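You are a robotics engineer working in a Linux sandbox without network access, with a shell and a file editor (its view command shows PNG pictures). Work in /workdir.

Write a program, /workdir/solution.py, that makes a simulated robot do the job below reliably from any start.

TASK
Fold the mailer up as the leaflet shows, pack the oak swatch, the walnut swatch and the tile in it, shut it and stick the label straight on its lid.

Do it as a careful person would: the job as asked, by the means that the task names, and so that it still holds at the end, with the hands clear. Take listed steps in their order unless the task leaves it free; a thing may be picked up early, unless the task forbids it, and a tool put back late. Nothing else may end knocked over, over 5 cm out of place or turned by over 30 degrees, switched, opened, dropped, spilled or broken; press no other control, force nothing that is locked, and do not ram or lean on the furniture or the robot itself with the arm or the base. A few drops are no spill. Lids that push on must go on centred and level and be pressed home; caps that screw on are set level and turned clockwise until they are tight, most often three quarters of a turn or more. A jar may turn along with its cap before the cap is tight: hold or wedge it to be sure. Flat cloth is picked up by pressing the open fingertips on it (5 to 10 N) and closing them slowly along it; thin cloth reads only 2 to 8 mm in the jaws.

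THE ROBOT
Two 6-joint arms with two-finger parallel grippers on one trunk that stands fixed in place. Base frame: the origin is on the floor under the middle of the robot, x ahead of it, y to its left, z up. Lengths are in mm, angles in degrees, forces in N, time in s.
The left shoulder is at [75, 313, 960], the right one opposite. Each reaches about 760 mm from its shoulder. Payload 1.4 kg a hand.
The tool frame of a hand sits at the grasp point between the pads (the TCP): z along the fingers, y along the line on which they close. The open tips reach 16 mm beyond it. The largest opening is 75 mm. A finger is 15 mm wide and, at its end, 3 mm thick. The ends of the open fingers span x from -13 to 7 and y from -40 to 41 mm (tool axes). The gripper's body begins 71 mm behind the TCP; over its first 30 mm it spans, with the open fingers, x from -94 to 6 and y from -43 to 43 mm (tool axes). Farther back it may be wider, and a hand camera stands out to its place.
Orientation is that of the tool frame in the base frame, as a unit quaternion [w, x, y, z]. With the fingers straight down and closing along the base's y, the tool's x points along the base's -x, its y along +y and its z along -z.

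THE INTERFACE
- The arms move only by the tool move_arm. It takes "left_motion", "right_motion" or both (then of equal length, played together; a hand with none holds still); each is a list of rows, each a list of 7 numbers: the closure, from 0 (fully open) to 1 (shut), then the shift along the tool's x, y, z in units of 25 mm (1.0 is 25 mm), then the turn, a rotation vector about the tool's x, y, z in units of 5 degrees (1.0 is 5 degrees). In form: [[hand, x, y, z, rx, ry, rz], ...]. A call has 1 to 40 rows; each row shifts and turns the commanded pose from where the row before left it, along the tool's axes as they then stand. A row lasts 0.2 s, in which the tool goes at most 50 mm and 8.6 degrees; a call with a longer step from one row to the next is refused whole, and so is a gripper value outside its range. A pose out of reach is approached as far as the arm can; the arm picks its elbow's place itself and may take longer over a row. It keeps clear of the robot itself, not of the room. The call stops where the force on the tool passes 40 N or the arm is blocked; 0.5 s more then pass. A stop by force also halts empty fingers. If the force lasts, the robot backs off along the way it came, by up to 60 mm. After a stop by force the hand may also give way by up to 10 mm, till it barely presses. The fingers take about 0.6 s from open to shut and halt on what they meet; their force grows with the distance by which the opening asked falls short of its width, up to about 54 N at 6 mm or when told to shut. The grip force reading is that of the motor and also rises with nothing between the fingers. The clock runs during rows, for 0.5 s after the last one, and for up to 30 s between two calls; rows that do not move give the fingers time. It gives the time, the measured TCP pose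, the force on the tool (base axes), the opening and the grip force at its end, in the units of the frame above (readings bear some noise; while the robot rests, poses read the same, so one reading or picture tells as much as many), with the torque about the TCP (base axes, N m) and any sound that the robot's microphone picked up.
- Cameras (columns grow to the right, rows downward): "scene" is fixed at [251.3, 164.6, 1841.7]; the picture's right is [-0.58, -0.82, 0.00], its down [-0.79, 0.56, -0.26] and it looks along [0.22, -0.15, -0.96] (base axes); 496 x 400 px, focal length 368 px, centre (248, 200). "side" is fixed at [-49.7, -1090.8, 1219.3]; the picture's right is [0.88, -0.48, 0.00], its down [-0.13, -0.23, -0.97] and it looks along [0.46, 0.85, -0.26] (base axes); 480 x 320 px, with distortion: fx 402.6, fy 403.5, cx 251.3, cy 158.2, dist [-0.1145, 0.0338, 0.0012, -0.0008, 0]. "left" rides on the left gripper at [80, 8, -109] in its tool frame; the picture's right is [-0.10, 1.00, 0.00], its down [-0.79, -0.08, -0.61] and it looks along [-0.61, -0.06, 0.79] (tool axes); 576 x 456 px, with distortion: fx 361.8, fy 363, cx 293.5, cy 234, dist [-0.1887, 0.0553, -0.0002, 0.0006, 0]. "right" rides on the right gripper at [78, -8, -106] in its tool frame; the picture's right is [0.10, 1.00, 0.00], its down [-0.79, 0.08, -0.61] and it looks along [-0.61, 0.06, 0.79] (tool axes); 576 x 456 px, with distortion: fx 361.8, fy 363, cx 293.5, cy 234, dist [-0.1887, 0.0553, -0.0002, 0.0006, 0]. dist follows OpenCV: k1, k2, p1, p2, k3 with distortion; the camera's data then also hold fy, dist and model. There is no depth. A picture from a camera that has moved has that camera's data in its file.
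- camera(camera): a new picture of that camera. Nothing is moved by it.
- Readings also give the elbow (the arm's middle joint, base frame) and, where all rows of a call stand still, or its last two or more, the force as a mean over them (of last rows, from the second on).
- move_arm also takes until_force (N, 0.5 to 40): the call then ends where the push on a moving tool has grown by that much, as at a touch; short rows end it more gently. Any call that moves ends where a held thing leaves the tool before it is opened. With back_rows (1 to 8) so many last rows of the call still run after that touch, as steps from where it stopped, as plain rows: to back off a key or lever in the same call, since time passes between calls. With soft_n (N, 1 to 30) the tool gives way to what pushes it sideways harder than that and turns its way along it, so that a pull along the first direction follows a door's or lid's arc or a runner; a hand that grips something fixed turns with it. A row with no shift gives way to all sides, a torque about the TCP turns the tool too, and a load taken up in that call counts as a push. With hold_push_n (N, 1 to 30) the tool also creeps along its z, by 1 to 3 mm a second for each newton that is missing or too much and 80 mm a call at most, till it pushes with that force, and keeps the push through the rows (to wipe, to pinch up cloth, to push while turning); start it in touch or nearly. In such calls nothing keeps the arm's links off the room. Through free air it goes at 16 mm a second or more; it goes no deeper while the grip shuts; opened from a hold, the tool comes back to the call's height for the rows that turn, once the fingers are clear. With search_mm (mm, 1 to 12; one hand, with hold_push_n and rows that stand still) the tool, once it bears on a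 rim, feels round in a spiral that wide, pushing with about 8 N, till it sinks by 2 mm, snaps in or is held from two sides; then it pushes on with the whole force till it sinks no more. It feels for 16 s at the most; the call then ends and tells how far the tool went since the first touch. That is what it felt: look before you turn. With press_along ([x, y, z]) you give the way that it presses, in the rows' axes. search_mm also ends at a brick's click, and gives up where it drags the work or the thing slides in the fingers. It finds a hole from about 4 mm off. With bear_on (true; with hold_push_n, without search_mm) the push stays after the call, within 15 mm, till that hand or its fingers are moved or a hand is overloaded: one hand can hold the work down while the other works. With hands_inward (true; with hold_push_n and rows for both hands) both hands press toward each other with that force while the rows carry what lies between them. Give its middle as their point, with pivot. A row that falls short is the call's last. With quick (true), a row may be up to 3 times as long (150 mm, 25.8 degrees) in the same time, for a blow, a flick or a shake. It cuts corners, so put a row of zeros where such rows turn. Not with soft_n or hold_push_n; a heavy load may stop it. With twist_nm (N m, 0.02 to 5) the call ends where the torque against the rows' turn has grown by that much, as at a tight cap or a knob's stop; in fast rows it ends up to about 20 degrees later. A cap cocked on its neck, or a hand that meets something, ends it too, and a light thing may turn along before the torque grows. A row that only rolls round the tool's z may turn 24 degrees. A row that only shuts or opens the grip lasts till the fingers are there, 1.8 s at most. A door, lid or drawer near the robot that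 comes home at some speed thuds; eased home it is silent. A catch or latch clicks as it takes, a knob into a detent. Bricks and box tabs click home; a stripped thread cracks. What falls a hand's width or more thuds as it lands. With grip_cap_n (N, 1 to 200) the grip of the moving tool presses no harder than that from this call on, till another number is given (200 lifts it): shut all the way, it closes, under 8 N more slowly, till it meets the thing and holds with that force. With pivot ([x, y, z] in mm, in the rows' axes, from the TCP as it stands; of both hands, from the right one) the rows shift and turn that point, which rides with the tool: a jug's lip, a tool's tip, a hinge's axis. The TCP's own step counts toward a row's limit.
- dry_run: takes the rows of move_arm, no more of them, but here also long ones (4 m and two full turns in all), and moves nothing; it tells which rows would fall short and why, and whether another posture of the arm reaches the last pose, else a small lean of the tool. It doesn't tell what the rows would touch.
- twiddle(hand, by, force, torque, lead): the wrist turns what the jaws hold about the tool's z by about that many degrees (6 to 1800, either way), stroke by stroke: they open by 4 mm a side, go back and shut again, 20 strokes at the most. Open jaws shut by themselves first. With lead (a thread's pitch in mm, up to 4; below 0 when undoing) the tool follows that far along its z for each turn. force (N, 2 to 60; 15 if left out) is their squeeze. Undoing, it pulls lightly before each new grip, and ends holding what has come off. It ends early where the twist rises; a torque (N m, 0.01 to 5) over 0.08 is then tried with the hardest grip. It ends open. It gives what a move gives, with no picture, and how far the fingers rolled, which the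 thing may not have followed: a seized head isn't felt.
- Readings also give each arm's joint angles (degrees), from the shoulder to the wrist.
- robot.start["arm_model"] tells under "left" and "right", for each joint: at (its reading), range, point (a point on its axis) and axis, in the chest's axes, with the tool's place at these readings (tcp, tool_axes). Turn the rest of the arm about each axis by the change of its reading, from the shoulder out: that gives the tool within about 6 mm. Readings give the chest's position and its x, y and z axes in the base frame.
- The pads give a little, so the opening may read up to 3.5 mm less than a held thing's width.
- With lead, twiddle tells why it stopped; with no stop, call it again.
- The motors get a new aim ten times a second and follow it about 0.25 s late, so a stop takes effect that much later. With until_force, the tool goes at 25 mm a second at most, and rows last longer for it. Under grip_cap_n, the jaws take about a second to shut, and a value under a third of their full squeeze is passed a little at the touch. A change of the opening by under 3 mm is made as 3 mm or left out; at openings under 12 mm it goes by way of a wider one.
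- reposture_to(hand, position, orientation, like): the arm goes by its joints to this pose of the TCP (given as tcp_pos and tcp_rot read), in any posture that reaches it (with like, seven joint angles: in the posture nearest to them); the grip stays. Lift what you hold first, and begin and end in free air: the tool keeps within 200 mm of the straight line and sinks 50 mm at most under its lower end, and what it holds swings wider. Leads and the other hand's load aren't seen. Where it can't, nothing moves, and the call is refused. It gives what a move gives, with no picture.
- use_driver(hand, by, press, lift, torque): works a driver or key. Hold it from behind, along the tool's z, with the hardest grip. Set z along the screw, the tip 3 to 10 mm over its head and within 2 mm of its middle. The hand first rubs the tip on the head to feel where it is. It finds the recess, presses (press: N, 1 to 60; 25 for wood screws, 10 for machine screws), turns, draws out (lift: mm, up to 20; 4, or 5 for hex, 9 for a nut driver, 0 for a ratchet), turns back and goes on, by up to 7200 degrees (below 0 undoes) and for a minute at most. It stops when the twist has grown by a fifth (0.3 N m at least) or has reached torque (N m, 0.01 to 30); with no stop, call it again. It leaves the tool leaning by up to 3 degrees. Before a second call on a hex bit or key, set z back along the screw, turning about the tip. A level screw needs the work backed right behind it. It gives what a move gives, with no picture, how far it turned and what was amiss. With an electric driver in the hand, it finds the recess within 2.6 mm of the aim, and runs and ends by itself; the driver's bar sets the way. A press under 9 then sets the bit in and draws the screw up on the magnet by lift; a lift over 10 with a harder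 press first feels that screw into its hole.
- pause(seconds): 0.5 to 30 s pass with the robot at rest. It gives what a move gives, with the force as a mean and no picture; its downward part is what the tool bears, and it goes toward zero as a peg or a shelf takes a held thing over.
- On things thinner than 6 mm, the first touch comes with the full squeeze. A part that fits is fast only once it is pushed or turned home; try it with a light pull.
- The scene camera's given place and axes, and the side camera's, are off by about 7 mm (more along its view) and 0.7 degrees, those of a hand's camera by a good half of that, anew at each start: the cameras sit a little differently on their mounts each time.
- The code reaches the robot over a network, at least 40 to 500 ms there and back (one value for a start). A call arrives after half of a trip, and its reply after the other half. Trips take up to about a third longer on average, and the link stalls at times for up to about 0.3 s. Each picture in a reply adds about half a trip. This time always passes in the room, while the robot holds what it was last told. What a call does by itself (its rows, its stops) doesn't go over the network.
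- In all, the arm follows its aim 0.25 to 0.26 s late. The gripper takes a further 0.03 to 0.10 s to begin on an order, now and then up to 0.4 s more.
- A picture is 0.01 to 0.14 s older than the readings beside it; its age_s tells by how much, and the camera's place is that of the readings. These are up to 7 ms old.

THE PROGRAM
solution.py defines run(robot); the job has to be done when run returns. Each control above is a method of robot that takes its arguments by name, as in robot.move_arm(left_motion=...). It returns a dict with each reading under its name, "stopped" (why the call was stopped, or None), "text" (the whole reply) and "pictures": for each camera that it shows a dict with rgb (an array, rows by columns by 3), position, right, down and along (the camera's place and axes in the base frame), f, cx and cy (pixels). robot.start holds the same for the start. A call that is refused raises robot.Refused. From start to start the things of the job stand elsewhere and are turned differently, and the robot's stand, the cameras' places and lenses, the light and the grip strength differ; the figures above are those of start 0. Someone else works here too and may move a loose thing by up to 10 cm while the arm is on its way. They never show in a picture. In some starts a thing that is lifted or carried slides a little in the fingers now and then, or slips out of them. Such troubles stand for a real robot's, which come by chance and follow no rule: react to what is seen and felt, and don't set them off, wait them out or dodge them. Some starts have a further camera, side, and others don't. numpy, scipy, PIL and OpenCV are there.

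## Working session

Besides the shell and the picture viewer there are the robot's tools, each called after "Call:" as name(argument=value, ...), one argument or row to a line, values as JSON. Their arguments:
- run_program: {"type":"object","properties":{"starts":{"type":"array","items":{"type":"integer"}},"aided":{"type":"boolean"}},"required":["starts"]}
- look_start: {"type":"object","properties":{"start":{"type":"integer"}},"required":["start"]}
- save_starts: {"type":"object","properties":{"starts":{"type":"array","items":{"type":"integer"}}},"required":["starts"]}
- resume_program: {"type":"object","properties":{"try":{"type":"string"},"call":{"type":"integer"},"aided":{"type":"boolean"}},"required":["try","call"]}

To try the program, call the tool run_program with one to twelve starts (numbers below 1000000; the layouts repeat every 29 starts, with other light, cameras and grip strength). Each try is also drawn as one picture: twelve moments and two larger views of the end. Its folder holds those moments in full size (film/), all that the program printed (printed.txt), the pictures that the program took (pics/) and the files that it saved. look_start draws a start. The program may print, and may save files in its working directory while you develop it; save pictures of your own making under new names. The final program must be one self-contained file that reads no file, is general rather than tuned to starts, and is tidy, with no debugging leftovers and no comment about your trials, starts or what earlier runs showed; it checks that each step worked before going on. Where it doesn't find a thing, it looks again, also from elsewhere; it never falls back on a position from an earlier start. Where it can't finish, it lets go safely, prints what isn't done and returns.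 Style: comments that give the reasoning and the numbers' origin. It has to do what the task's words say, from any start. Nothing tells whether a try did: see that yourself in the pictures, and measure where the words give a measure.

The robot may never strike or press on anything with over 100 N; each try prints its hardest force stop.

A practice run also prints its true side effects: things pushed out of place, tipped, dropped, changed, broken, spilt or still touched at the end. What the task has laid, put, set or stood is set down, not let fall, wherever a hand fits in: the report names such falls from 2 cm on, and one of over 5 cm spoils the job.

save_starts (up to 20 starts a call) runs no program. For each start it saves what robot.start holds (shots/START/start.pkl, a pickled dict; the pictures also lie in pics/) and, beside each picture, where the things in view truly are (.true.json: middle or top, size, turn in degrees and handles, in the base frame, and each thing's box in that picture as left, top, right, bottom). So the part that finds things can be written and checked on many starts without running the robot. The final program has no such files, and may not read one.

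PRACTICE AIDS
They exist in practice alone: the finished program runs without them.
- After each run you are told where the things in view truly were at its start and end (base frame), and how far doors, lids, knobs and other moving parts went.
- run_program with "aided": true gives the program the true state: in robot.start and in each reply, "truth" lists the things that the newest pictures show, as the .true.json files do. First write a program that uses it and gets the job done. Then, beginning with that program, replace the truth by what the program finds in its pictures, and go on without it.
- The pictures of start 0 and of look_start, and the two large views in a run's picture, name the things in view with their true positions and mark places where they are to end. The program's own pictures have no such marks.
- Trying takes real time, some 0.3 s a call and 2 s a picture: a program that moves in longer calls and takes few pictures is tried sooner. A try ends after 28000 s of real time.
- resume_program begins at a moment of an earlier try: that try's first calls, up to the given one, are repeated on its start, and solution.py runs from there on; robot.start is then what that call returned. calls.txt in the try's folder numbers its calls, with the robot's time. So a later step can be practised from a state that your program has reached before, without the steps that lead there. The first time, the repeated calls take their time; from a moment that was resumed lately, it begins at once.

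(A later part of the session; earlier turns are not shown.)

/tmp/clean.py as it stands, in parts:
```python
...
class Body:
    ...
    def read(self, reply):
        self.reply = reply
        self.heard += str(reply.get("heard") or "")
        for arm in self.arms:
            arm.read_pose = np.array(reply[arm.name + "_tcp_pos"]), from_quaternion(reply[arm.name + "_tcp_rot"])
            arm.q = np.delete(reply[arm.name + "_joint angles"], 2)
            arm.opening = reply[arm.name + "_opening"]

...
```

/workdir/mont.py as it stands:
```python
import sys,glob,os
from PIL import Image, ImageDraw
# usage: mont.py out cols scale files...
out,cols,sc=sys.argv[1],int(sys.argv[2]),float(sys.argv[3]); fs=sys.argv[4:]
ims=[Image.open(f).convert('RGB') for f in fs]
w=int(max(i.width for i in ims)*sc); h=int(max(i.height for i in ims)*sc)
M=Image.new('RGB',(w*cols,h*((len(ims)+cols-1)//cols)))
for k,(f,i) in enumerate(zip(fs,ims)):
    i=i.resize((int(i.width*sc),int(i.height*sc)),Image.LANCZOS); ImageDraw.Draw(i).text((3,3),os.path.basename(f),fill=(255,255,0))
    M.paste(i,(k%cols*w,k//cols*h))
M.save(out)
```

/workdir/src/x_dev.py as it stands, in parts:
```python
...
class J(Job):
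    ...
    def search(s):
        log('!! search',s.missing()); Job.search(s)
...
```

```bash
cd /workdir && grep -n -i -E "click|tab\b|tabs" solution.py; echo ----; grep -n -i -E "#.*\b(trial|practice|start [0-9]|runs?\b|tried|earlier|was seen|showed|debug|aided)" solution.py; echo ----; grep -n -E "^import|^from|print\(" solution.py; echo ----; sed -n 1,60p solution.py; python3 -m pyflakes solution.py 2>&1 | head
```

```text
574:    """From a panel's crease to its far edge, without the inner walls' tabs."""
1382:    """The creases that the side walls' tabs hold square."""
2283:        self.drag_tabs(arm)
2287:    def seat_tabs(self, side):
2288:        """Tabs that stand beside their slots come over them when the double wall is squeezed squarely."""
2293:        self.drag_tabs(arm)
2296:    def drag_tabs(self, arm):
2297:        """Under a light grip the pads slip down the double wall, and drag the inner wall's tabs into the floor."""
2300:            if self.body.heard.count("click") < 2:
2703:        """Whether that wall is rolled up, but its two tabs haven't both been heard to click home."""
2704:        return side + " outer" in latched(self.mailer) and self.done[side + " clicks"] < 2
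2728:                yield Step("press the %s wall's tabs home" % side, side, "seat_tabs", [side], parts)
2919:            self.done[step.stage + " clicks"] += self.body.heard.count("click")
----
95:# What the readings are off by, found anew in every run: joint zeros (6), give of the links under
----
9:import re
10:from collections import Counter, namedtuple
11:from contextlib import suppress
12:from copy import copy
13:from itertools import product
15:import numpy as np
16:import cv2
17:from scipy.optimize import least_squares
18:from scipy.stats import siegelslopes
1856:def footprint(places):
1869:            rim = footprint(places)
1960:        others, card = [each for key, each in room.things.items() if key != name], footprint([self.mailer])
2875:            ground += [footprint(stations(self.route(place))), [place.point(u, 325, 8) for u in (-50, 0, 50)]]
2877:            ground += [footprint([facing]), [facing.point(u, v, 8) for u in (-260, -300) for v in (-50, 0, 50)]]
2917:                print("Trying to %s: %s." % (step.name, trouble))
2928:        print("The mailer is packed, shut and labelled.")
2930:        print("Giving up: %s." % trouble)
2935:        print("Not done:", "; ".join(step.name for step in job.lacking()) if job.mailer else "all of it")
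----
"""Folds a die-cut mailer, packs three samples in it, shuts it and labels it.

The readings of these soft arms are off by millimetres and degrees, so the program first calibrates
both of them on the flat blank. From then on it fits a model of the mailer, crease by crease, to the
pictures of three cameras, does the first step of the leaflet that the mailer still lacks, and looks
again. So each step is checked before the next begins, and one that has failed is simply due again.
"""

import re
from collections import Counter, namedtuple
from contextlib import suppress
from copy import copy
from itertools import product

import numpy as np
import cv2
from scipy.optimize import least_squares
from scipy.stats import siegelslopes

# ---------------------------------------------------------------- geometry
# Lengths in mm, angles in degrees, forces in N.

X, Y, Z = np.eye(3)


class Trouble(Exception):
    """A step that could not be done."""


def vec(*numbers):
    return np.array(numbers, float)


def norm(v):
    return float(np.linalg.norm(v))


def unit(v):
    return np.asarray(v, float) / norm(v)


def sin(angle):
    return np.sin(np.radians(angle))


def cos(angle):
    return np.cos(np.radians(angle))


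def bearing(v):
    return float(np.degrees(np.arctan2(v[1], v[0])))


def wrap(angle, period=360):
    return (angle + period / 2) % period - period / 2


def turn(rotvec):
    """Rotation matrix of a rotation vector."""
    return cv2.Rodrigues(np.radians(np.asarray(rotvec, float)))[0]
python3.13: No module named pyflakes
```

```bash
cd /workdir && sed -n 2660,2935p solution.py
```

```text
        if not slope:
            raise Trouble("the lid is out of the right hand's reach")
        over, *down = grip.laying(place, slope)
        self.move(arm, over, down[0], step=8, rest=1)
        self.body.settle(arm, within=1)
        self.move(arm, *down[1:], step=3, rest=1)
        spot = self.mailer.point(LABEL_U - 18, 8, LID_TOP)
        self.press({self.left: bearing_on(spot, tool(self.mailer.yaw - 20, 42), -Z)}, 8)
        free, *away = grip.leaving(place, slope)
        self.label_grip = self.label = None
        self.move(arm, free, rest=1)
        self.move(arm, *away, step=6)
        self.lift_off(self.left)

    def smooth_label(self):
        """Press it on all over, from the middle outward. Rubbing would push the light box about."""
        arm, label = self.left, self.laid or self.label_place()

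        def dab(u, v):
            return bearing_on(label.centre + label.axes @ (u, v, 0), tool(self.mailer.yaw + 45, 24), -Z)

        self.approach(arm, dab(0, 0).but(Z * 16), Z * 20, within=2)
        for u, v in product((0, 16, 32, -16, -32), (0, 24, -24)):
            pose = dab(u, v)
            risen = arm.goal.but(Z * (pose.p[2] + 24 - arm.goal.p[2]))
            self.move(arm, arm.goal.but(), risen, pose.but(Z * 16), step=10, rest=2)
            self.move(arm, pose, pose.but(push=-Z * 10), step=4, rest=2)
        self.lift_off(arm)
        self.done["smoothed"] += 1

    def stick_label(self):
        if not self.label_grip:
            self.take_label(self.label)
        self.lay_label(self.label_grip)

# ---------------------------------------------------------------- what is still to do

# name; the stage, which has its own place on the table; the method and its arguments; the creases that it bends
Step = namedtuple("Step", "name stage method arguments creases", defaults=((), ()))


class Leaflet(Labeller):
    def loose(self, side):
        """Whether that wall is rolled up, but its two tabs haven't both been heard to click home."""
        return side + " outer" in latched(self.mailer) and self.done[side + " clicks"] < 2

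    def lacking(self):
        """The leaflet's steps that the mailer still lacks, in their order."""
        angle = self.mailer.angles
        if max(angle["left outer"], angle["right outer"]) < 45:
            if angle["front"] < STARTED:
                yield Step("lift the front wall's edge", "walls", "start_flap", ["front"], ["front"])
            # Once the back wall stands, it is in the way of a second try; the side walls will draw both upright.
            if angle["front"] < (80 if angle["back"] < 25 else 62):
                yield Step("fold up the front wall", "walls", "fold_front", (), ["front"])
            if angle["back"] < 25 and angle["tuck"] < STARTED:
                yield Step("lift the tuck flap's edge", "walls", "start_flap", ["tuck"], ["tuck"])
            if angle["back"] < 62:
                yield Step("fold up the back wall", "walls", "fold_back", (), ["back", "lid", "tuck"])
        for side in ("right", "left"):
            ears = [ear for ear in (side + " front ear", side + " back ear") if angle[ear] < 74]
            if ears and angle[side + " outer"] < 45:
                yield Step("fold in the %s ears" % side, "ears", "fold_ears", (side, ears), ears)
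        for side in ("left", "right"):
            outer, top, inner = parts = [side + part for part in (" outer", " top", " inner")]
            if angle[outer] < 75 or angle[top] + angle[inner] < 150:
                yield Step("roll up the %s side wall" % side, side, "roll_side", [side], parts)
            elif self.loose(side) and self.done[side + " seated"] < 3:
                yield Step("press the %s wall's tabs home" % side, side, "seat_tabs", [side], parts)
        for name in SAMPLES:
            if name not in self.packed:
                yield Step("pack the " + name, "lid", "pack", [name])
            elif "tile" not in self.packed and not self.done[name + " nudged"]:
                yield Step("push the %s outward" % name, "lid", "nudge", [name])
        spread = [side for side in (-1, 1) if not self.done["gathered"] or any(
            side * box.centre[0] + np.abs(box.axes[0]) @ box.half > WING_U for box in self.packed.values())]
        if spread and max(angle["lid"], angle["left wing"]) < 20:
            yield Step("push the samples together", "lid", "gather", [spread])
        if angle["lid"] < 80:
            if angle["lid"] < -14:
                for name, box in self.packed.items():
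                    if box.centre[1] - np.abs(box.axes[1]) @ box.half < TUCK_V:
                        yield Step("draw the %s off the front wall" % name, "lid", "draw_back", [name])
                yield Step("raise the lid", "lid", "raise_lid", (), ["lid"])
            for side in ("left", "right"):
                if angle[side + " wing"] < (83 if angle["tuck"] < 45 else 78):
                    yield Step("fold in the %s wing" % side, "lid", "fold_wing", [side], ["lid", side + " wing"])
            if angle["tuck"] < 68:
                yield Step("fold in the tuck flap", "lid", "fold_tuck", [140], ["lid", "tuck"])
            elif angle["tuck"] > 90 and angle["lid"] < 30:
                # It holds the lid down only while it springs against the front wall.
                yield Step("bend the tuck flap back", "lid", "fold_tuck", [33], ["lid", "tuck"])
            yield Step("shut the lid", "lid", "shut_lid", (), ["lid", "tuck"])
        elif angle["lid"] < 89 and self.done["pressed"] < (6 if self.done["smoothed"] else 2):
            yield Step("press the lid home", "lid", "press_lid", (), ["lid"])
        if not self.laid:
            yield Step("lay the label on the lid", "lid", "stick_label", (), ["lid"])
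        if not self.done["smoothed"]:
            yield Step("press the label on", "lid", "smooth_label", (), ["lid"])

    def perform(self, step):
        getattr(self, step.method)(*step.arguments)


class StillBody(Body):
    """Stands in for the arms: moves nothing, and notes the least margin of all the poses that it is given."""

    def __init__(self, body, room):
        self.left, self.right = self.arms = [copy(arm) for arm in body.arms]
        self.room, self.least, self.heard = room, np.inf, ""
        self.things = {}

    def move(self, arm, *poses, **options):
        for pose in poses[::-2]:
            self.note(arm, pose)
        arm.q, arm.goal, arm.opening = arm.solve(poses[-1], spare=0), poses[-1], poses[-1].opening
        return True

    def note(self, arm, pose):
        margin = self.room.margin(arm, [pose], boxes=self.things)
        self.least = min(margin, self.least)
        if margin < -30:
            raise Trouble("out of reach")

    def move_both(self, goals, **options):
        return all([self.move(arm, *poses) for arm, poses in goals.items()])

    def settle(self, *arms, **options):
        return 0

    def pause(self, seconds):
        pass


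class Rehearsal(Leaflet):
    """Goes through a stage in thought, with the mailer at some place."""

    def __init__(self, job, place):
        self.room = copy(job.room)
        self.room.mailer = Mailer(place.origin, place.yaw, job.mailer.angles)
        self.room.things = {name: box for name, box in job.room.things.items() if name not in SAMPLES}
        self.room.body = self.body = StillBody(job.body, self.room)
        self.left, self.right = self.body.arms
        self.packed, self.done = dict.fromkeys(SAMPLES, Box(np.zeros(3), SAMPLE)), job.done.copy()
        self.label, self.laid, self.label_grip = job.label, None, None

    def travel(self, arm, pose):
        self.body.move(arm, pose)

    def label_slip(self, grip):
        return np.zeros(3), 0

    def margin(self, stage):
        """The least clearance or leeway in it. Feeder and leaflet count as 10 mm larger all round."""
        self.body.things = {name: Box(box.centre, 2 * box.half + 20, box.axes)
                            for name, box in self.room.things.items()}
        rim = rim_points(self.mailer, slice(None), np.zeros(len(RIM_OWNER)))[0]
        self.body.least = min([box.distance(rim).min() for box in self.body.things.values()]
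                              + [self.mailer.origin[0] - self.room.edge - 30])
        try:
            for step in [step for step in self.lacking() if step.stage == stage]:
                for arm in self.body.arms:
                    arm.q, arm.goal = arm.solve(arm.home()), arm.home()
                if "label" in step.name:
                    self.body.things = {}
                self.perform(step)
        except Trouble:
            return -np.inf
        return self.body.least

# ---------------------------------------------------------------- the job


class Job(Leaflet):
    """Looks, does the first thing that is lacking, and looks again."""

    def __init__(self, robot):
        super().__init__(robot)
        self.places, self.tries = {}, Counter()

    def usual_place(self, stage):
        """Front and back wall are folded with the blank sideways; from then on the front wall faces the robot."""
        if stage == "walls":
            return Mailer((min(410, self.room.edge + 215), 30, self.room.top), 0)
        return Mailer((np.clip(self.room.edge + 55, 388, 400), 15, self.room.top), -89)

    def margin_at(self, place, stage):
        return Rehearsal(self, place).margin(stage)

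    def place_for(self, stage):
        """The place nearest to the usual one at which the stage can be done with room to spare."""
        if stage not in self.places:
            usual, best = self.usual_place(stage), (-np.inf, None)
            shifts = product((0, 12, -12, 24, -24), range(-20, 121, 20), (0, -8, 8, -16, 16))
            for shift in sorted(shifts, key=lambda shift: norm(shift / vec(12, 25, 7))):
                place = usual.shifted(*shift)
                best = max(best, (self.margin_at(place, stage), place), key=lambda each: each[0])
                if best[0] > 6:
                    break
            self.places[stage] = best[1] or usual
        return self.mailer.nearest(self.places[stage])

    def astray(self, stage, place):
        """Moving it gets it within about 10 mm and 4 degrees of a place."""
        off = max(norm(self.mailer.origin - place.origin) / 10, abs(self.mailer.yaw - place.yaw) / 4)
        if off < .6 + self.tries[stage] / 8 or self.tries[stage] > 18:
            return False
        return off > 5 or self.margin_at(self.mailer, stage) < min(4, self.margin_at(place, stage) - 3)

    def needed_ground(self, stage, place):
        """Points of the table that the mailer, or a hand at its left end, will come down on."""
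        facing = self.usual_place("ears") if stage == "walls" else place
        ground = [[self.usual_place("lid").point(u, v, 8) for u in (-140, -90) for v in (-50, 0, 50, 110)],
                  [facing.point(u, v, 8) for u in (-140, -90) for v in (-50, 0, 50)]]
        if stage == "walls":
            ground += [footprint(stations(self.route(place))), [place.point(u, 325, 8) for u in (-50, 0, 50)]]
        if stage in ("walls", "ears", "left"):
            ground += [footprint([facing]), [facing.point(u, v, 8) for u in (-260, -300) for v in (-50, 0, 50)]]
        return np.vstack(ground)

    def next_step(self):
        # Some steps only make room; where they keep failing, the job may well succeed without.
        step = next((step for step in self.lacking()
                     if step.method not in ("nudge", "gather", "draw_back") or self.tries[step.name] < 3), None)
        if step and self.missing():
            self.search()
        if step is None or self.mailer.angles["lid"] > 80:
            return step
        place = self.place_for(step.stage)
        astray = self.astray(step.stage, place)
        place = place if astray else self.mailer
        busy = self.needed_ground(step.stage, place)
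        for name in SAMPLES:
            if name not in self.packed and (self.room.things[name].distance(busy).min() < 15
                                            or not self.sample_grasp(name, tidy=True)):
                return Step("set the %s aside" % name, step.stage, "park", (name, busy))
        if not astray:
            return step
        if self.mailer.angles["front"] < 60:
            return Step("slide the blank into place", step.stage, "slide_once", [place])
        if max(self.mailer.angles["left wing"], self.mailer.angles["lid"] + 25) <= 45:
            return Step("carry the mailer into place", step.stage, "carry", [place])
        shove = Step("push the mailer into place", step.stage, "shove", [place])
        return shove if self.tries[shove.name] < 3 else step

    def work(self):
        self.get_bearings()
        while step := self.next_step():
            self.tries[step.name] += 1
            self.tries[step.stage] += "into place" in step.name
            if self.tries[step.name] > 6 and "into place" not in step.name:
                raise Trouble("several tries to %s came to nothing" % step.name)
            self.unchecked = step.method not in ("park", "pack", "stick_label")
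            self.body.heard = ""
            try:
                self.perform(step)
            except (Trouble, ValueError, self.robot.Refused) as trouble:
                print("Trying to %s: %s." % (step.name, trouble))
                self.withdraw()
            self.done[step.stage + " clicks"] += self.body.heard.count("click")
            may_spring = [side + part for side in SIDES if self.loose(side) for part in (" outer", " top", " inner")]
            self.look([*step.creases, *may_spring])


def run(robot):
    job = Job(robot)
    try:
        job.work()
        print("The mailer is packed, shut and labelled.")
    except Exception as trouble:    # whatever it was, the hands have to let go and get clear
        print("Giving up: %s." % trouble)
        if job.mailer:
            with suppress(Trouble, robot.Refused):
                job.withdraw()
                job.go_looking()
        print("Not done:", "; ".join(step.name for step in job.lacking()) if job.mailer else "all of it")
```

```bash
cd /workdir && cat src/x_dev.py | head -150; ls runs | grep -E "^(100|102)_" ; sed -n 1,60p runs/102_start2022/printed.txt | cut -c1-260
```

```text
# ---------------------------------------------------------------- dev only
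import os, pickle, time, sys, glob
np.set_printoptions(precision=1, suppress=True, linewidth=200)
START = int((re.findall(r'start(\d+)', os.getcwd()) or [0])[0])
SHORT={'front':'F','back':'B','right front ear':'RFe','left front ear':'LFe','right back ear':'RBe','left back ear':'LBe','right outer':'Ro','left outer':'Lo','right top':'Rt','left top':'Lt','right inner':'Ri','left inner':'Li','lid':'lid','tuck':'tuck','right wing':'Rw','left wing':'Lw'}
def mine(n): return n[7:].replace('wall top','top').replace(' wall','').replace(' flap','').replace('lid wing','wing')
def log(*a):
    with open('log.txt','a') as f: f.write(' '.join(str(x) for x in a)+'\n')
def enc(x):
    if isinstance(x,dict): return {k:enc(v) for k,v in x.items()} if not isinstance(x,Counter) else x
    if isinstance(x,(Pose,Box,Mailer,LabelGrip)): return ('@',type(x).__name__,enc(x.__dict__))
    return x
def dec(x):
    if isinstance(x,dict) and not isinstance(x,Counter): return {k:dec(v) for k,v in x.items()}
    if isinstance(x,tuple) and len(x)==3 and isinstance(x[0],str) and x[0]=='@':
        o=object.__new__(globals()[x[1]]); o.__dict__.update(dec(x[2])); return o
    return x
class Dev:
    def __init__(s,robot):
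        s.r=robot; s.start=robot.start; s.Refused=robot.Refused; s.n=0; s.things={}; s.ang={}; s.fresh=set(); s.c=None; s.take(robot.start)
    def take(s,r):
        t=r.get('truth',[]); s.fresh=set()
        for x in (t.get('things',[]) if isinstance(t,dict) else t):
            s.things[x['name']]=x
            if x['name'].startswith('mailer ') and 'now' in x: s.ang[mine(x['name'])]=x['now']; s.fresh.add(mine(x['name']))
    def __getattr__(s,name):
        def call(**k):
            try: r=getattr(s.r,name)(**k)
            except s.Refused as e: log('!! refused',e); raise
            s.n+=1; s.take(r)
            for key,v in r.items():
                if 'reach' in key or key=='heard' and 'click' not in str(v): log('!! #%d'%s.n,key,str(v)[:160])
                elif key=='heard': log('#%d'%s.n,v)
            if r.get('stopped'): log('!! #%d stopped'%s.n,r['stopped'])
            return r
        return call
    def tomine(s,p):
        (o,y),(o2,y2)=s.c['true'],s.c['mine']; return o2+turn(Z*(y2-y))@(np.array(p,float)-o)
    def mailer(s):
        m=s.things['mailer']; return Mailer(s.tomine([*m['centre'][:2],740]),m['yaw']+s.c['mine'][1]-s.c['true'][1],s.ang)
    def state(s):
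        m=s.things.get('mailer')
        return ' '.join('%s%s%g'%(SHORT[n],'=' if n in s.fresh else '~',round(s.ang[n])) for n in SHORT if abs(s.ang.get(n,0))>=1)+(' | %g %g %g y%g t%g'%(*m['centre'],m['yaw'],m['tilt']) if m else '')
class J(Job):
    def __init__(s,robot):
        Job.__init__(s,Dev(robot)); s.tag='start'; s.V=[]; s.hook()
    def hook(s):
        play,settle,fit=Body.play,Body.settle,fit_mailer
        def logged(b,tracks,rest=0,patience=3,**o):
            r=play(b,tracks,rest,patience,**o); s.save(None)
            f=sys._getframe(1); names=[]
            while f and len(names)<9: names.append(f.f_code.co_name); f=f.f_back
            if 'travel' not in names and 'settle' not in names: s.note(tracks,[n for n in names if n not in('move','move_both','swing','logged')][0])
            return r
        def settled_(b,*arms,**o):
            r=settle(b,*arms,**o); s.note(arms,'settled'); return r
        def fitted(*a):
            r=fit(*a); s.share=r[1]; return r
        Body.play,Body.settle=logged,settled_; globals()['fit_mailer']=fitted
    def note(s,arms,tag):
        M=s.mailer; d=s.robot
        if M: log('#%d'%d.n,tag,*['%s %s e%s F%s o%.0f'%(a.name[0],np.round(M.own(a.at().p)),np.round((a.at().p-a.goal.p)@M.axes),np.round(np.array(s.body.reply[a.name+'_ft_force'])@M.axes),a.opening) for a in arms],d.state())
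    def save(s,name):
        os.makedirs('st',exist_ok=True); d=s.robot
        pickle.dump(enc(dict(job={k:v for k,v in s.__dict__.items() if k not in('robot','body','left','right','room','V','last','get_bearings')},room={k:v for k,v in s.room.__dict__.items() if k!='body'},left=s.left.__dict__,right=s.right.__dict__,dev=dict(n=d.n,things=d.things,ang=d.ang,c=d.c))),open('st/%d%s.pkl'%(d.n,name or ''),'wb'))
    def restore(s,run,call,start=None):
        F=sorted(glob.glob('/workdir/runs/%s_start%d/st/%d[._]*pkl'%(run,START if start is None else start,call))); x=dec(pickle.load(open(F[-1],'rb')))
        s.__dict__.update(x['job']); s.room.__dict__.update(x['room']); s.left.__dict__.update(x['left']); s.right.__dict__.update(x['right']); s.robot.__dict__.update(x['dev']); s.get_bearings=lambda:None; s.done=Counter(s.done)
        return s
    def picture(s,camera):
        s.last=Job.picture(s,camera); return s.last
    def keep(s,cam,v):
        s.V.append(dict(cam=cam,data=s.last,eye=v.eye,axes=v.axes,hidden=np.packbits(v.hidden),n=s.robot.n)); return v
    def scene(s): return s.keep('scene',Job.scene(s))
    def hand_view(s,arm): return s.keep(arm.name,Job.hand_view(s,arm))
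    def survey(s):
        d=s.robot; m=d.things.get('mailer'); Job.survey(s); s.V=[]
        if not s.calibrated: return
        if m: d.c=dict(true=(vec(*m['centre'][:2],740),m['yaw']),mine=(s.mailer.origin,m['yaw']+wrap(s.mailer.yaw-m['yaw'])))
        log('== cal',np.round(s.mailer.origin).astype(int),'y%.0f edge %.0f'%(s.mailer.yaw,s.room.edge))
    def perform(s,step):
        s.tag=step.method; log('>> #%d'%s.robot.n,step.name); s.V=[]
        try: Job.perform(s,step)
        except Trouble as e: log('!! trouble #%d'%s.robot.n,e); raise
        finally:
            if s.V: pickle.dump(dict(views=s.V,raw=s.robot.things,c=s.robot.c),open('in_%03d_%s.pkl'%(s.robot.n,s.tag),'wb'))
    def search(s):
        log('!! search',s.missing()); Job.search(s)
    def label_slip(s,grip):
        r=Job.label_slip(s,grip); log('== slip',r[0]@s.mailer.axes,'%.1f'%r[1]); return r
    def look(s,bent):
        d=s.robot; G=s.mailer; s.V=[]; t=time.process_time(); s.share=0
        try: Job.look(s,bent)
        finally:
            M=s.mailer; T=d.mailer() if d.c else M; dy=d.c['mine'][1]-d.c['true'][1] if d.c else 0
            things={k:(d.tomine(x['centre']),x.get('yaw',0)+dy) for k,x in d.things.items() if k in SAMPLES+('label',)} if d.c else {}
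            pickle.dump(dict(tag=s.tag,creases=list(bent),views=s.V,true=(T.origin,T.yaw,T.angles),fit=(M.origin,M.yaw,M.angles),guess=(G.origin,G.yaw,G.angles),raw=d.things,c=d.c,things=things),open('look_%03d_%s.pkl'%(d.n,s.tag),'wb'))
            err=['%s%+.0f'%(SHORT[k],M.angles[k]-T.angles[k]) for k in CREASES if abs(M.angles[k]-T.angles[k])>7 and k not in settled(M,())]
            if norm(M.origin-T.origin)>4 or abs(wrap(M.yaw-T.yaw))>2: err.append('pose%s%.0f'%(T.own(M.origin)[:2],wrap(M.yaw-T.yaw)))
            for k,(c,y) in things.items():
                b=s.room.things.get(k) if k!='label' else s.laid or s.label
                if b and (norm((b.centre-c)[:2])>9 or abs(wrap(b.yaw-y,180))>8): err.append('%s%s%.0f'%(k[:3],np.round(b.centre-c)[:2],wrap(b.yaw-y,180)))
            if s.share<.8: err.append('share%.2f'%s.share)
            if s.tag in('pack','nudge','gather','draw_back') and s.packed: err.append(' '.join('%s%s'%(k[0],np.round(b.centre[:2]).astype(int)) for k,b in s.packed.items() if s.tag in('gather','draw_back') or k==list(s.packed)[-1]))
            if s.laid: err.append('laid%s%.1f'%(np.round(M.own(s.laid.centre)[:2]),wrap(s.laid.yaw-M.yaw)))
            log('look',s.tag,' '.join('%s=%.0f'%(SHORT[k],a) for k,a in M.angles.items() if abs(a)>=1),'| %.0f %.0f 0 y%.0f'%(*M.origin[:2],M.yaw),'off',G.own(M.origin)[:2],round(wrap(M.yaw-G.yaw),1))
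            if err: log('!!',*err)
            s.save('_look')
def finish(j):
    try: j.work(); log('== DONE')
    except (Trouble,j.robot.Refused) as e:
        log('!! FAILED',e)
        if j.mailer: j.withdraw(); j.go_looking()
    log('== calls',j.robot.n,'cpu %.0f'%time.process_time())
def run(robot): finish(J(robot))
100_start2010
100_start2015
100_start2016
100_start2017
100_start2018
100_start2019
100_start2020
100_start2021
102_start2022
102_start2023
102_start2024
102_start2025
102_start2026
102_start2027
102_start2028
102_start2029
102_start2030
102_start2031
102_start2032
102_start2033
Trying to pack the tile: the tile has been moved.
```

```bash
cd /workdir && sed -n 2225,2315p solution.py
```

```text
            tip[2] = max(tip[2], mailer.origin[2] + 4)
            return crease.pose(tip, 43, 25, np.interp(outer, (45, 80), (0, 66)), 1)

        def pushing(outer):
            """A wall that has been rolled and has sprung back is raised by the outer finger."""
            return crease.pose(crease.polar(-7, 44, outer, -CARD / 2), 45, 25, FULL_OPENING, -1)

        def rolling(roll, squeeze=0.0):
            """From 90 degrees on, the outer finger keeps the outer wall from springing back."""
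            tip = shape(90, roll).on(side + " inner", s * 206, -7, -CARD / 2)
            slope = np.interp(roll, (40, 90, 140), (45, 60, 88))
            width = ((crease.origin - tip) @ crease.out + CARD / 2) / sin(slope)
            opening = np.interp(roll, (65, 95), (66, width))
            pose = crease.pose(tip, slope, 25, opening, 1)
            return pose.but(opening=opening - squeeze, push=-Z * 2 * sin(roll))

        # The other hand holds the far back ear down on the floor, which keeps the back wall upright.
        def ear_grip(back, opening=0.0):
            pose = mailer.pose((-s * EAR_HINGE, 22, 42), 0, 25, 0, opening)
            return pose.swung(mailer.point(0, HALF_WIDTH), (back - 90) * mailer.axes[:, 0])

        first_side = mailer.angles[holder.name + " outer"] < 75
        grip = ear_grip(92 if first_side else 90)
        self.approach(holder, ear_grip(mailer.angles["back"], 34), Z * 40, within=2)
        self.move(holder, ear_grip(mailer.angles["back"]), rest=4, grip_cap_n=20)
        self.move(holder, grip.but(push=-Z * 8), step=4, rest=1)
        begun = mailer.angles[side + " top"] + mailer.angles[side + " inner"]
        if begun < 45:
            # Tipping the box by 6 degrees lifts the inner wall's edge for the fingers to get under it.
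            tipped = grip.swung(mailer.point(-s * HALF_LENGTH, 0), -s * 6 * mailer.axes[:, 1])
            self.move(holder, tipped.but(push=-Z * 3), step=6, rest=1)
            self.approach(arm, raising(10).but(crease.out * 28), Z * 30, within=2)
            self.move(arm, raising(10), step=8)
            self.move(holder, grip.but(push=-Z * 10), step=6, rest=1)
            self.move(arm, *[raising(outer) for outer in range(20, 91, 10)], step=10, rest=1)
        else:
            first = min(mailer.angles[side + " outer"], 80) - 15
            self.approach(arm, pushing(first).but(crease.out * 10), crease.radial(50) * 45, within=2)
            self.move(arm, *[pushing(outer) for outer in np.linspace(first, 88, 5)], step=8, rest=1)

        def roll_to(last):
            self.move(arm, *[rolling(max(last - short, begun - 10)) for short in (20, 10, 0)], step=8, rest=1)
            self.body.settle(arm, within=2, rounds=1)

        roll_to(72)
        if first_side:
            # The wall's top only fits in while the back wall stands at 82 to 91 degrees, and pressing on the
            # ear holds that at 92. So ease off for the part of the roll that doesn't push the box sideways.
            self.move(holder, grip.but(push=-Z * 4), rest=3, grip_cap_n=200)
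            self.move(holder, ear_grip(85).but(push=-Z * 2), step=3, rest=2)
        roll_to(100)
        roll_to(125)
        self.move(holder, ear_grip(90).but(push=-Z * 8), step=3, rest=1)
        roll_to(155)
        roll_to(180)
        self.move(arm, rolling(180, 9), rest=3)
        self.dwell()
        self.expect({name: 90 for name in CREASES if name in ("front", "back") or side in name and "wing" not in name})
        self.drag_tabs(arm)
        self.let_go(holder)
        self.move(holder, holder.goal, grip_cap_n=200)

    def seat_tabs(self, side):
        """Tabs that stand beside their slots come over them when the double wall is squeezed squarely."""
        arm = getattr(self, side)
        astride = Crease(self.mailer, side + " outer").pose(self.mailer.point(-90 * arm.side, -7, 26), 90, 25, 30)
        self.approach(arm, astride, Z * 55, within=1.5)
        self.move(arm, astride.but(opening=0), astride.but(opening=0, push=-Z * 8), rest=3)
        self.drag_tabs(arm)
        self.done[side + " seated"] += 1

    def drag_tabs(self, arm):
        """Under a light grip the pads slip down the double wall, and drag the inner wall's tabs into the floor."""
        mailer = self.mailer
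        for cap, force in ((10, 8), (10, 20), (7, 20)):
            if self.body.heard.count("click") < 2:
                self.body.move(arm, arm.goal.but(opening=0, push=-Z * force), rest=4, grip_cap_n=cap)
        self.let_go(arm, 30, Z * (100 - mailer.own(arm.at().p)[2]))
        self.move(arm, arm.goal, grip_cap_n=200)
        self.press({arm: bearing_on(mailer.point(-88 * arm.side, 0, 67), tool(mailer.yaw + 90, 5), -Z)}, 10)
        self.move(arm, arm.goal.but(push=-Z * 19), rest=3)
        self.lift_off(arm)

# ---------------------------------------------------------------- packing

# The samples lie side by side, clear of the wings and the tuck flap. The hand is too broad to set one
# down beside a wall, so the two light ones are set down nearer the middle and nudged outward.
PACKED_V, SET_DOWN_U, OUTERMOST_U = 5.0, 18.0, 73.5
WING_U = 76.0       # a wing that is bent in by 95 degrees comes down this far from the middle
TUCK_V = -44.0      # the tuck flap needs 4 mm behind the front wall, and a sample is seen within some 6 mm
```

```bash
cd /workdir && cat > wt.py <<'E'
import re,glob,sys
for f in sorted(glob.glob('runs/09[2-8]_start*/log.txt')+glob.glob('runs/10[02]_start*/log.txt')):
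    L=open(f).read().split('\n'); step=None; out=[]; clicks={}; last={}
    if not any('== DONE' in l for l in L) or not any('== cal ' in l for l in L): continue
    for l in L:
        if l.startswith('>>'):
            step=l.split(' ',2)[2]
        if 'click' in l: clicks[step]=clicks.get(step,0)+l.count('click')
        if l.startswith('#'):
            for k in('Lt','Rt'):
                m=re.search(k+r'=(-?\d+)',l)
                if m: last.setdefault(k,{})[step]=int(m.group(1))
    def seq(k):
        r=[];p=None
        for s,v in last.get(k,{}).items():
            if v>40 and (p is None or abs(v-p)>=3): r.append('%s:%d'%(''.join(w[0] for w in s.split()),v)); p=v
        return ' '.join(r)
    print(f.split('/')[1],'| L',seq('Lt'),'| R',seq('Rt'),'|',{''.join(w[0] for w in k.split()):v for k,v in clicks.items()})
E
python3 wt.py
```

```text
092_start1009 | L rutlsw:82 | R rutrsw:87 | {'rutlsw': 2, 'rutrsw': 2}
092_start1015 | L rutlsw:93 | R rutrsw:87 | {'rutlsw': 2, 'rutrsw': 2}
100_start2010 | L rutlsw:81 | R rutrsw:70 ptrwth:91 ptlo:88 | {'rutlsw': 2, 'ptrwth': 2}
100_start2015 | L rutlsw:86 | R rutrsw:92 | {'rutlsw': 2, 'rutrsw': 2}
100_start2016 | L rutlsw:91 | R rutrsw:93 | {'rutlsw': 2, 'rutrsw': 2}
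100_start2017 | L rutlsw:81 | R rutrsw:88 | {'rutlsw': 2, 'rutrsw': 2}
100_start2018 | L rutlsw:81 ptst:84 | R rutrsw:83 | {'rutlsw': 2, 'rutrsw': 2}
100_start2020 | L rutlsw:80 stl:83 | R rutrsw:82 | {'rutlsw': 2, 'rutrsw': 2}
100_start2021 | L rutlsw:91 | R rutrsw:93 stl:90 | {'rutlsw': 2, 'rutrsw': 2}
102_start2022 | L rutlsw:95 ptst:91 | R rutrsw:89 | {'rutlsw': 2, 'rutrsw': 2}
102_start2023 | L rutlsw:93 | R rutrsw:91 | {'rutlsw': 2, 'rutrsw': 2}
102_start2024 | L rutlsw:86 | R rutrsw:92 | {'rutlsw': 2, 'rutrsw': 2}
102_start2025 | L rutlsw:85 | R rutrsw:90 | {'rutlsw': 2, 'rutrsw': 2}
102_start2026 | L rutlsw:81 | R rutrsw:90 | {'rutlsw': 2, 'rutrsw': 2}
102_start2027 | L rutlsw:88 | R rutrsw:93 ptst:90 | {'rutlsw': 2, 'rutrsw': 2}
102_start2028 | L rutlsw:94 | R rutrsw:93 ptst:90 | {'rutlsw': 2, 'rutrsw': 2}
102_start2029 | L rutlsw:85 | R rutrsw:81 ptst:84 | {'rutlsw': 2, 'rutrsw': 2}
102_start2030 | L rutlsw:93 | R rutrsw:93 ptlo:90 | {'rutlsw': 2, 'rutrsw': 2}
102_start2031 | L rutlsw:84 | R rutrsw:90 | {'rutlsw': 2, 'rutrsw': 2}
102_start2032 | L rutlsw:87 | R rutrsw:87 | {'rutlsw': 2, 'rutrsw': 2}
102_start2033 | L rutlsw:88 | R rutrsw:92 ptst:89 | {'rutlsw': 2, 'rutrsw': 2}
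```

```bash
cd /workdir && python3 - <<'E'
import re
for run in ('103_start3006','103_start3003'):
    L=[l.split() for l in open('runs/%s/calls.txt'%run)]
    out=[];n=0
    for i,l in enumerate(L):
        if l[3]=='camera':
            if n>=8: out.append('%s@%ss(%d)'%(l[0],int(float(l[1])),n))
            n=0
        else: n+=1
    print(run,' '.join(out))
E
grep -E "^>>" runs/100_start2010/log.txt | tr '\n' ';'; ls runs/103_start3006/pics | grep png | wc -l;  ls runs/103_start3006/pics | grep png | tr '\n' ' ' | cut -c1-3000
```

```text
103_start3006 89@155s(14) 109@186s(15) 130@223s(16) 146@251s(11) 162@283s(11) 178@311s(11) 194@340s(11) 209@366s(10) 248@441s(28) 269@482s(10) 302@560s(22) 328@610s(15) 363@690s(30) 405@790s(31) 458@889s(42) 507@984s(38) 556@1079s(38) 605@1191s(18) 646@1258s(30) 683@1321s(26) 713@1375s(19) 748@1431s(24) 774@1487s(15) 804@1552s(19) 834@1620s(19) 866@1692s(21) 901@1790s(24) 920@1834s(11) 935@1865s(14) 982@1969s(36)
103_start3003 72@136s(11) 94@169s(17) 110@199s(11) 125@228s(10) 140@256s(10) 155@283s(10) 192@359s(26) 245@480s(24) 271@540s(15) 308@627s(32) 350@728s(31) 405@835s(44) 457@941s(41) 481@991s(13) 517@1050s(25) 556@1115s(28) 583@1168s(16) 622@1232s(28) 648@1278s(15) 673@1333s(14) 704@1404s(20) 741@1481s(26) 768@1550s(16) 805@1652s(26) 824@1699s(11) 839@1731s(14) 886@1841s(36)
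>> #58 set the oak swatch aside;>> #80 set the tile aside;>> #100 slide the blank into place;>> #115 slide the blank into place;>> #130 slide the blank into place;>> #145 slide the blank into place;>> #161 lift the front wall's edge;>> #179 fold up the front wall;>> #217 lift the tuck flap's edge;>> #237 fold up the back wall;>> #269 carry the mailer into place;>> #286 fold in the right ears;>> #326 fold in the left ears;>> #367 roll up the left side wall;>> #417 roll up the right side wall;>> #470 press the right wall's tabs home;>> #500 pack the oak swatch;>> #538 pack the walnut swatch;>> #579 pack the tile;>> #612 push the samples together;>> #646 raise the lid;>> #672 fold in the left wing;>> #708 fold in the right wing;>> #744 fold in the tuck flap;>> #775 shut the lid;>> #812 lay the label on the lid;>> #846 press the label on;204
000_left.png 000_right.png 000_scene.png 000_side.png 002_scene.png 003_left.png 006_left.png 008_left.png 010_left.png 013_left.png 015_left.png 018_left.png 020_left.png 023_left.png 025_left.png 028_left.png 030_left.png 033_right.png 036_right.png 038_right.png 040_right.png 043_right.png 045_right.png 048_right.png 050_right.png 052_right.png 055_right.png 057_right.png 060_right.png 062_scene.png 065_scene.png 069_scene.png 070_left.png 071_right.png 074_left.png 080_scene.png 081_left.png 082_right.png 086_scene.png 091_left.png 1024_scene.png 1025_left.png 1026_right.png 1028_left.png 1031_right.png 108_scene.png 109_left.png 110_right.png 113_left.png 131_scene.png 132_left.png 133_right.png 135_left.png 155_scene.png 156_left.png 157_right.png 159_scene.png 172_scene.png 173_left.png 174_right.png 176_scene.png 189_scene.png 190_left.png 191_right.png 193_scene.png 206_scene.png 207_left.png 208_right.png 210_scene.png 223_scene.png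 224_left.png 225_right.png 227_scene.png 238_scene.png 239_left.png 240_right.png 242_left.png 245_right.png 249_scene.png 280_scene.png 281_left.png 282_right.png 284_left.png 287_right.png 291_scene.png 302_scene.png 303_left.png 304_right.png 306_left.png 309_right.png 313_scene.png 337_scene.png 338_left.png 339_right.png 341_left.png 344_right.png 347_scene.png 363_scene.png 364_left.png 365_right.png 367_scene.png 400_scene.png 401_left.png 402_right.png 404_left.png 407_right.png 410_scene.png 443_scene.png 444_left.png 445_right.png 447_left.png 450_right.png 453_scene.png 497_scene.png 498_left.png 499_right.png 501_left.png 504_right.png 507_scene.png 547_scene.png 548_left.png 549_right.png 551_left.png 554_right.png 557_scene.png 597_scene.png 598_left.png 599_right.png 601_left.png 604_right.png 607_left.png 612_scene.png 613_left.png 614_right.png 616_left.png 619_right.png 623_scene.png 627_left.png 646_scene.png 647_left.png 648_right.png 650_left.png 653_right.png 656_left.png 688_scene.png 689_left.png 690_right.png 692_left.png 695_right.png 698_left.png 725_scene.png 726_left.png 727_right.png 729_left.png 732_right.png 735_left.png 755_scene.png 756_left.png 757_right.png 759_left.png 762_right.png 765_scene.png 790_scene.png 791_left.png 792_right.png 794_left.png 797_right.png 800_scene.png 816_scene.png 817_left.png 818_right.png 820_left.png 823_right.png 826_scene.png 846_scene.png 847_left.png 848_right.png 850_left.png 853_right.png 856_scene.png 876_scene.png 877_left.png 878_right.png 880_left.png 883_right.png 886_scene.png 908_scene.png 909_left.png 910_right.png 912_left.png 915_right.png 918_scene.png 943_scene.png 944_left.png 945_right.png 947_left.png 950_right.png 962_left.png 977_scene.png 978_left.png 979_right.png 981_left.png 984_right.png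 987_scene.png 
```

```bash
cd /workdir && python3 mont.py /tmp/m3006.png 4 0.7 $(for n in 400 443 497 547 597 612 646 688; do echo runs/103_start3006/pics/${n}_scene.png; done) && echo ok
```

```text
ok
```

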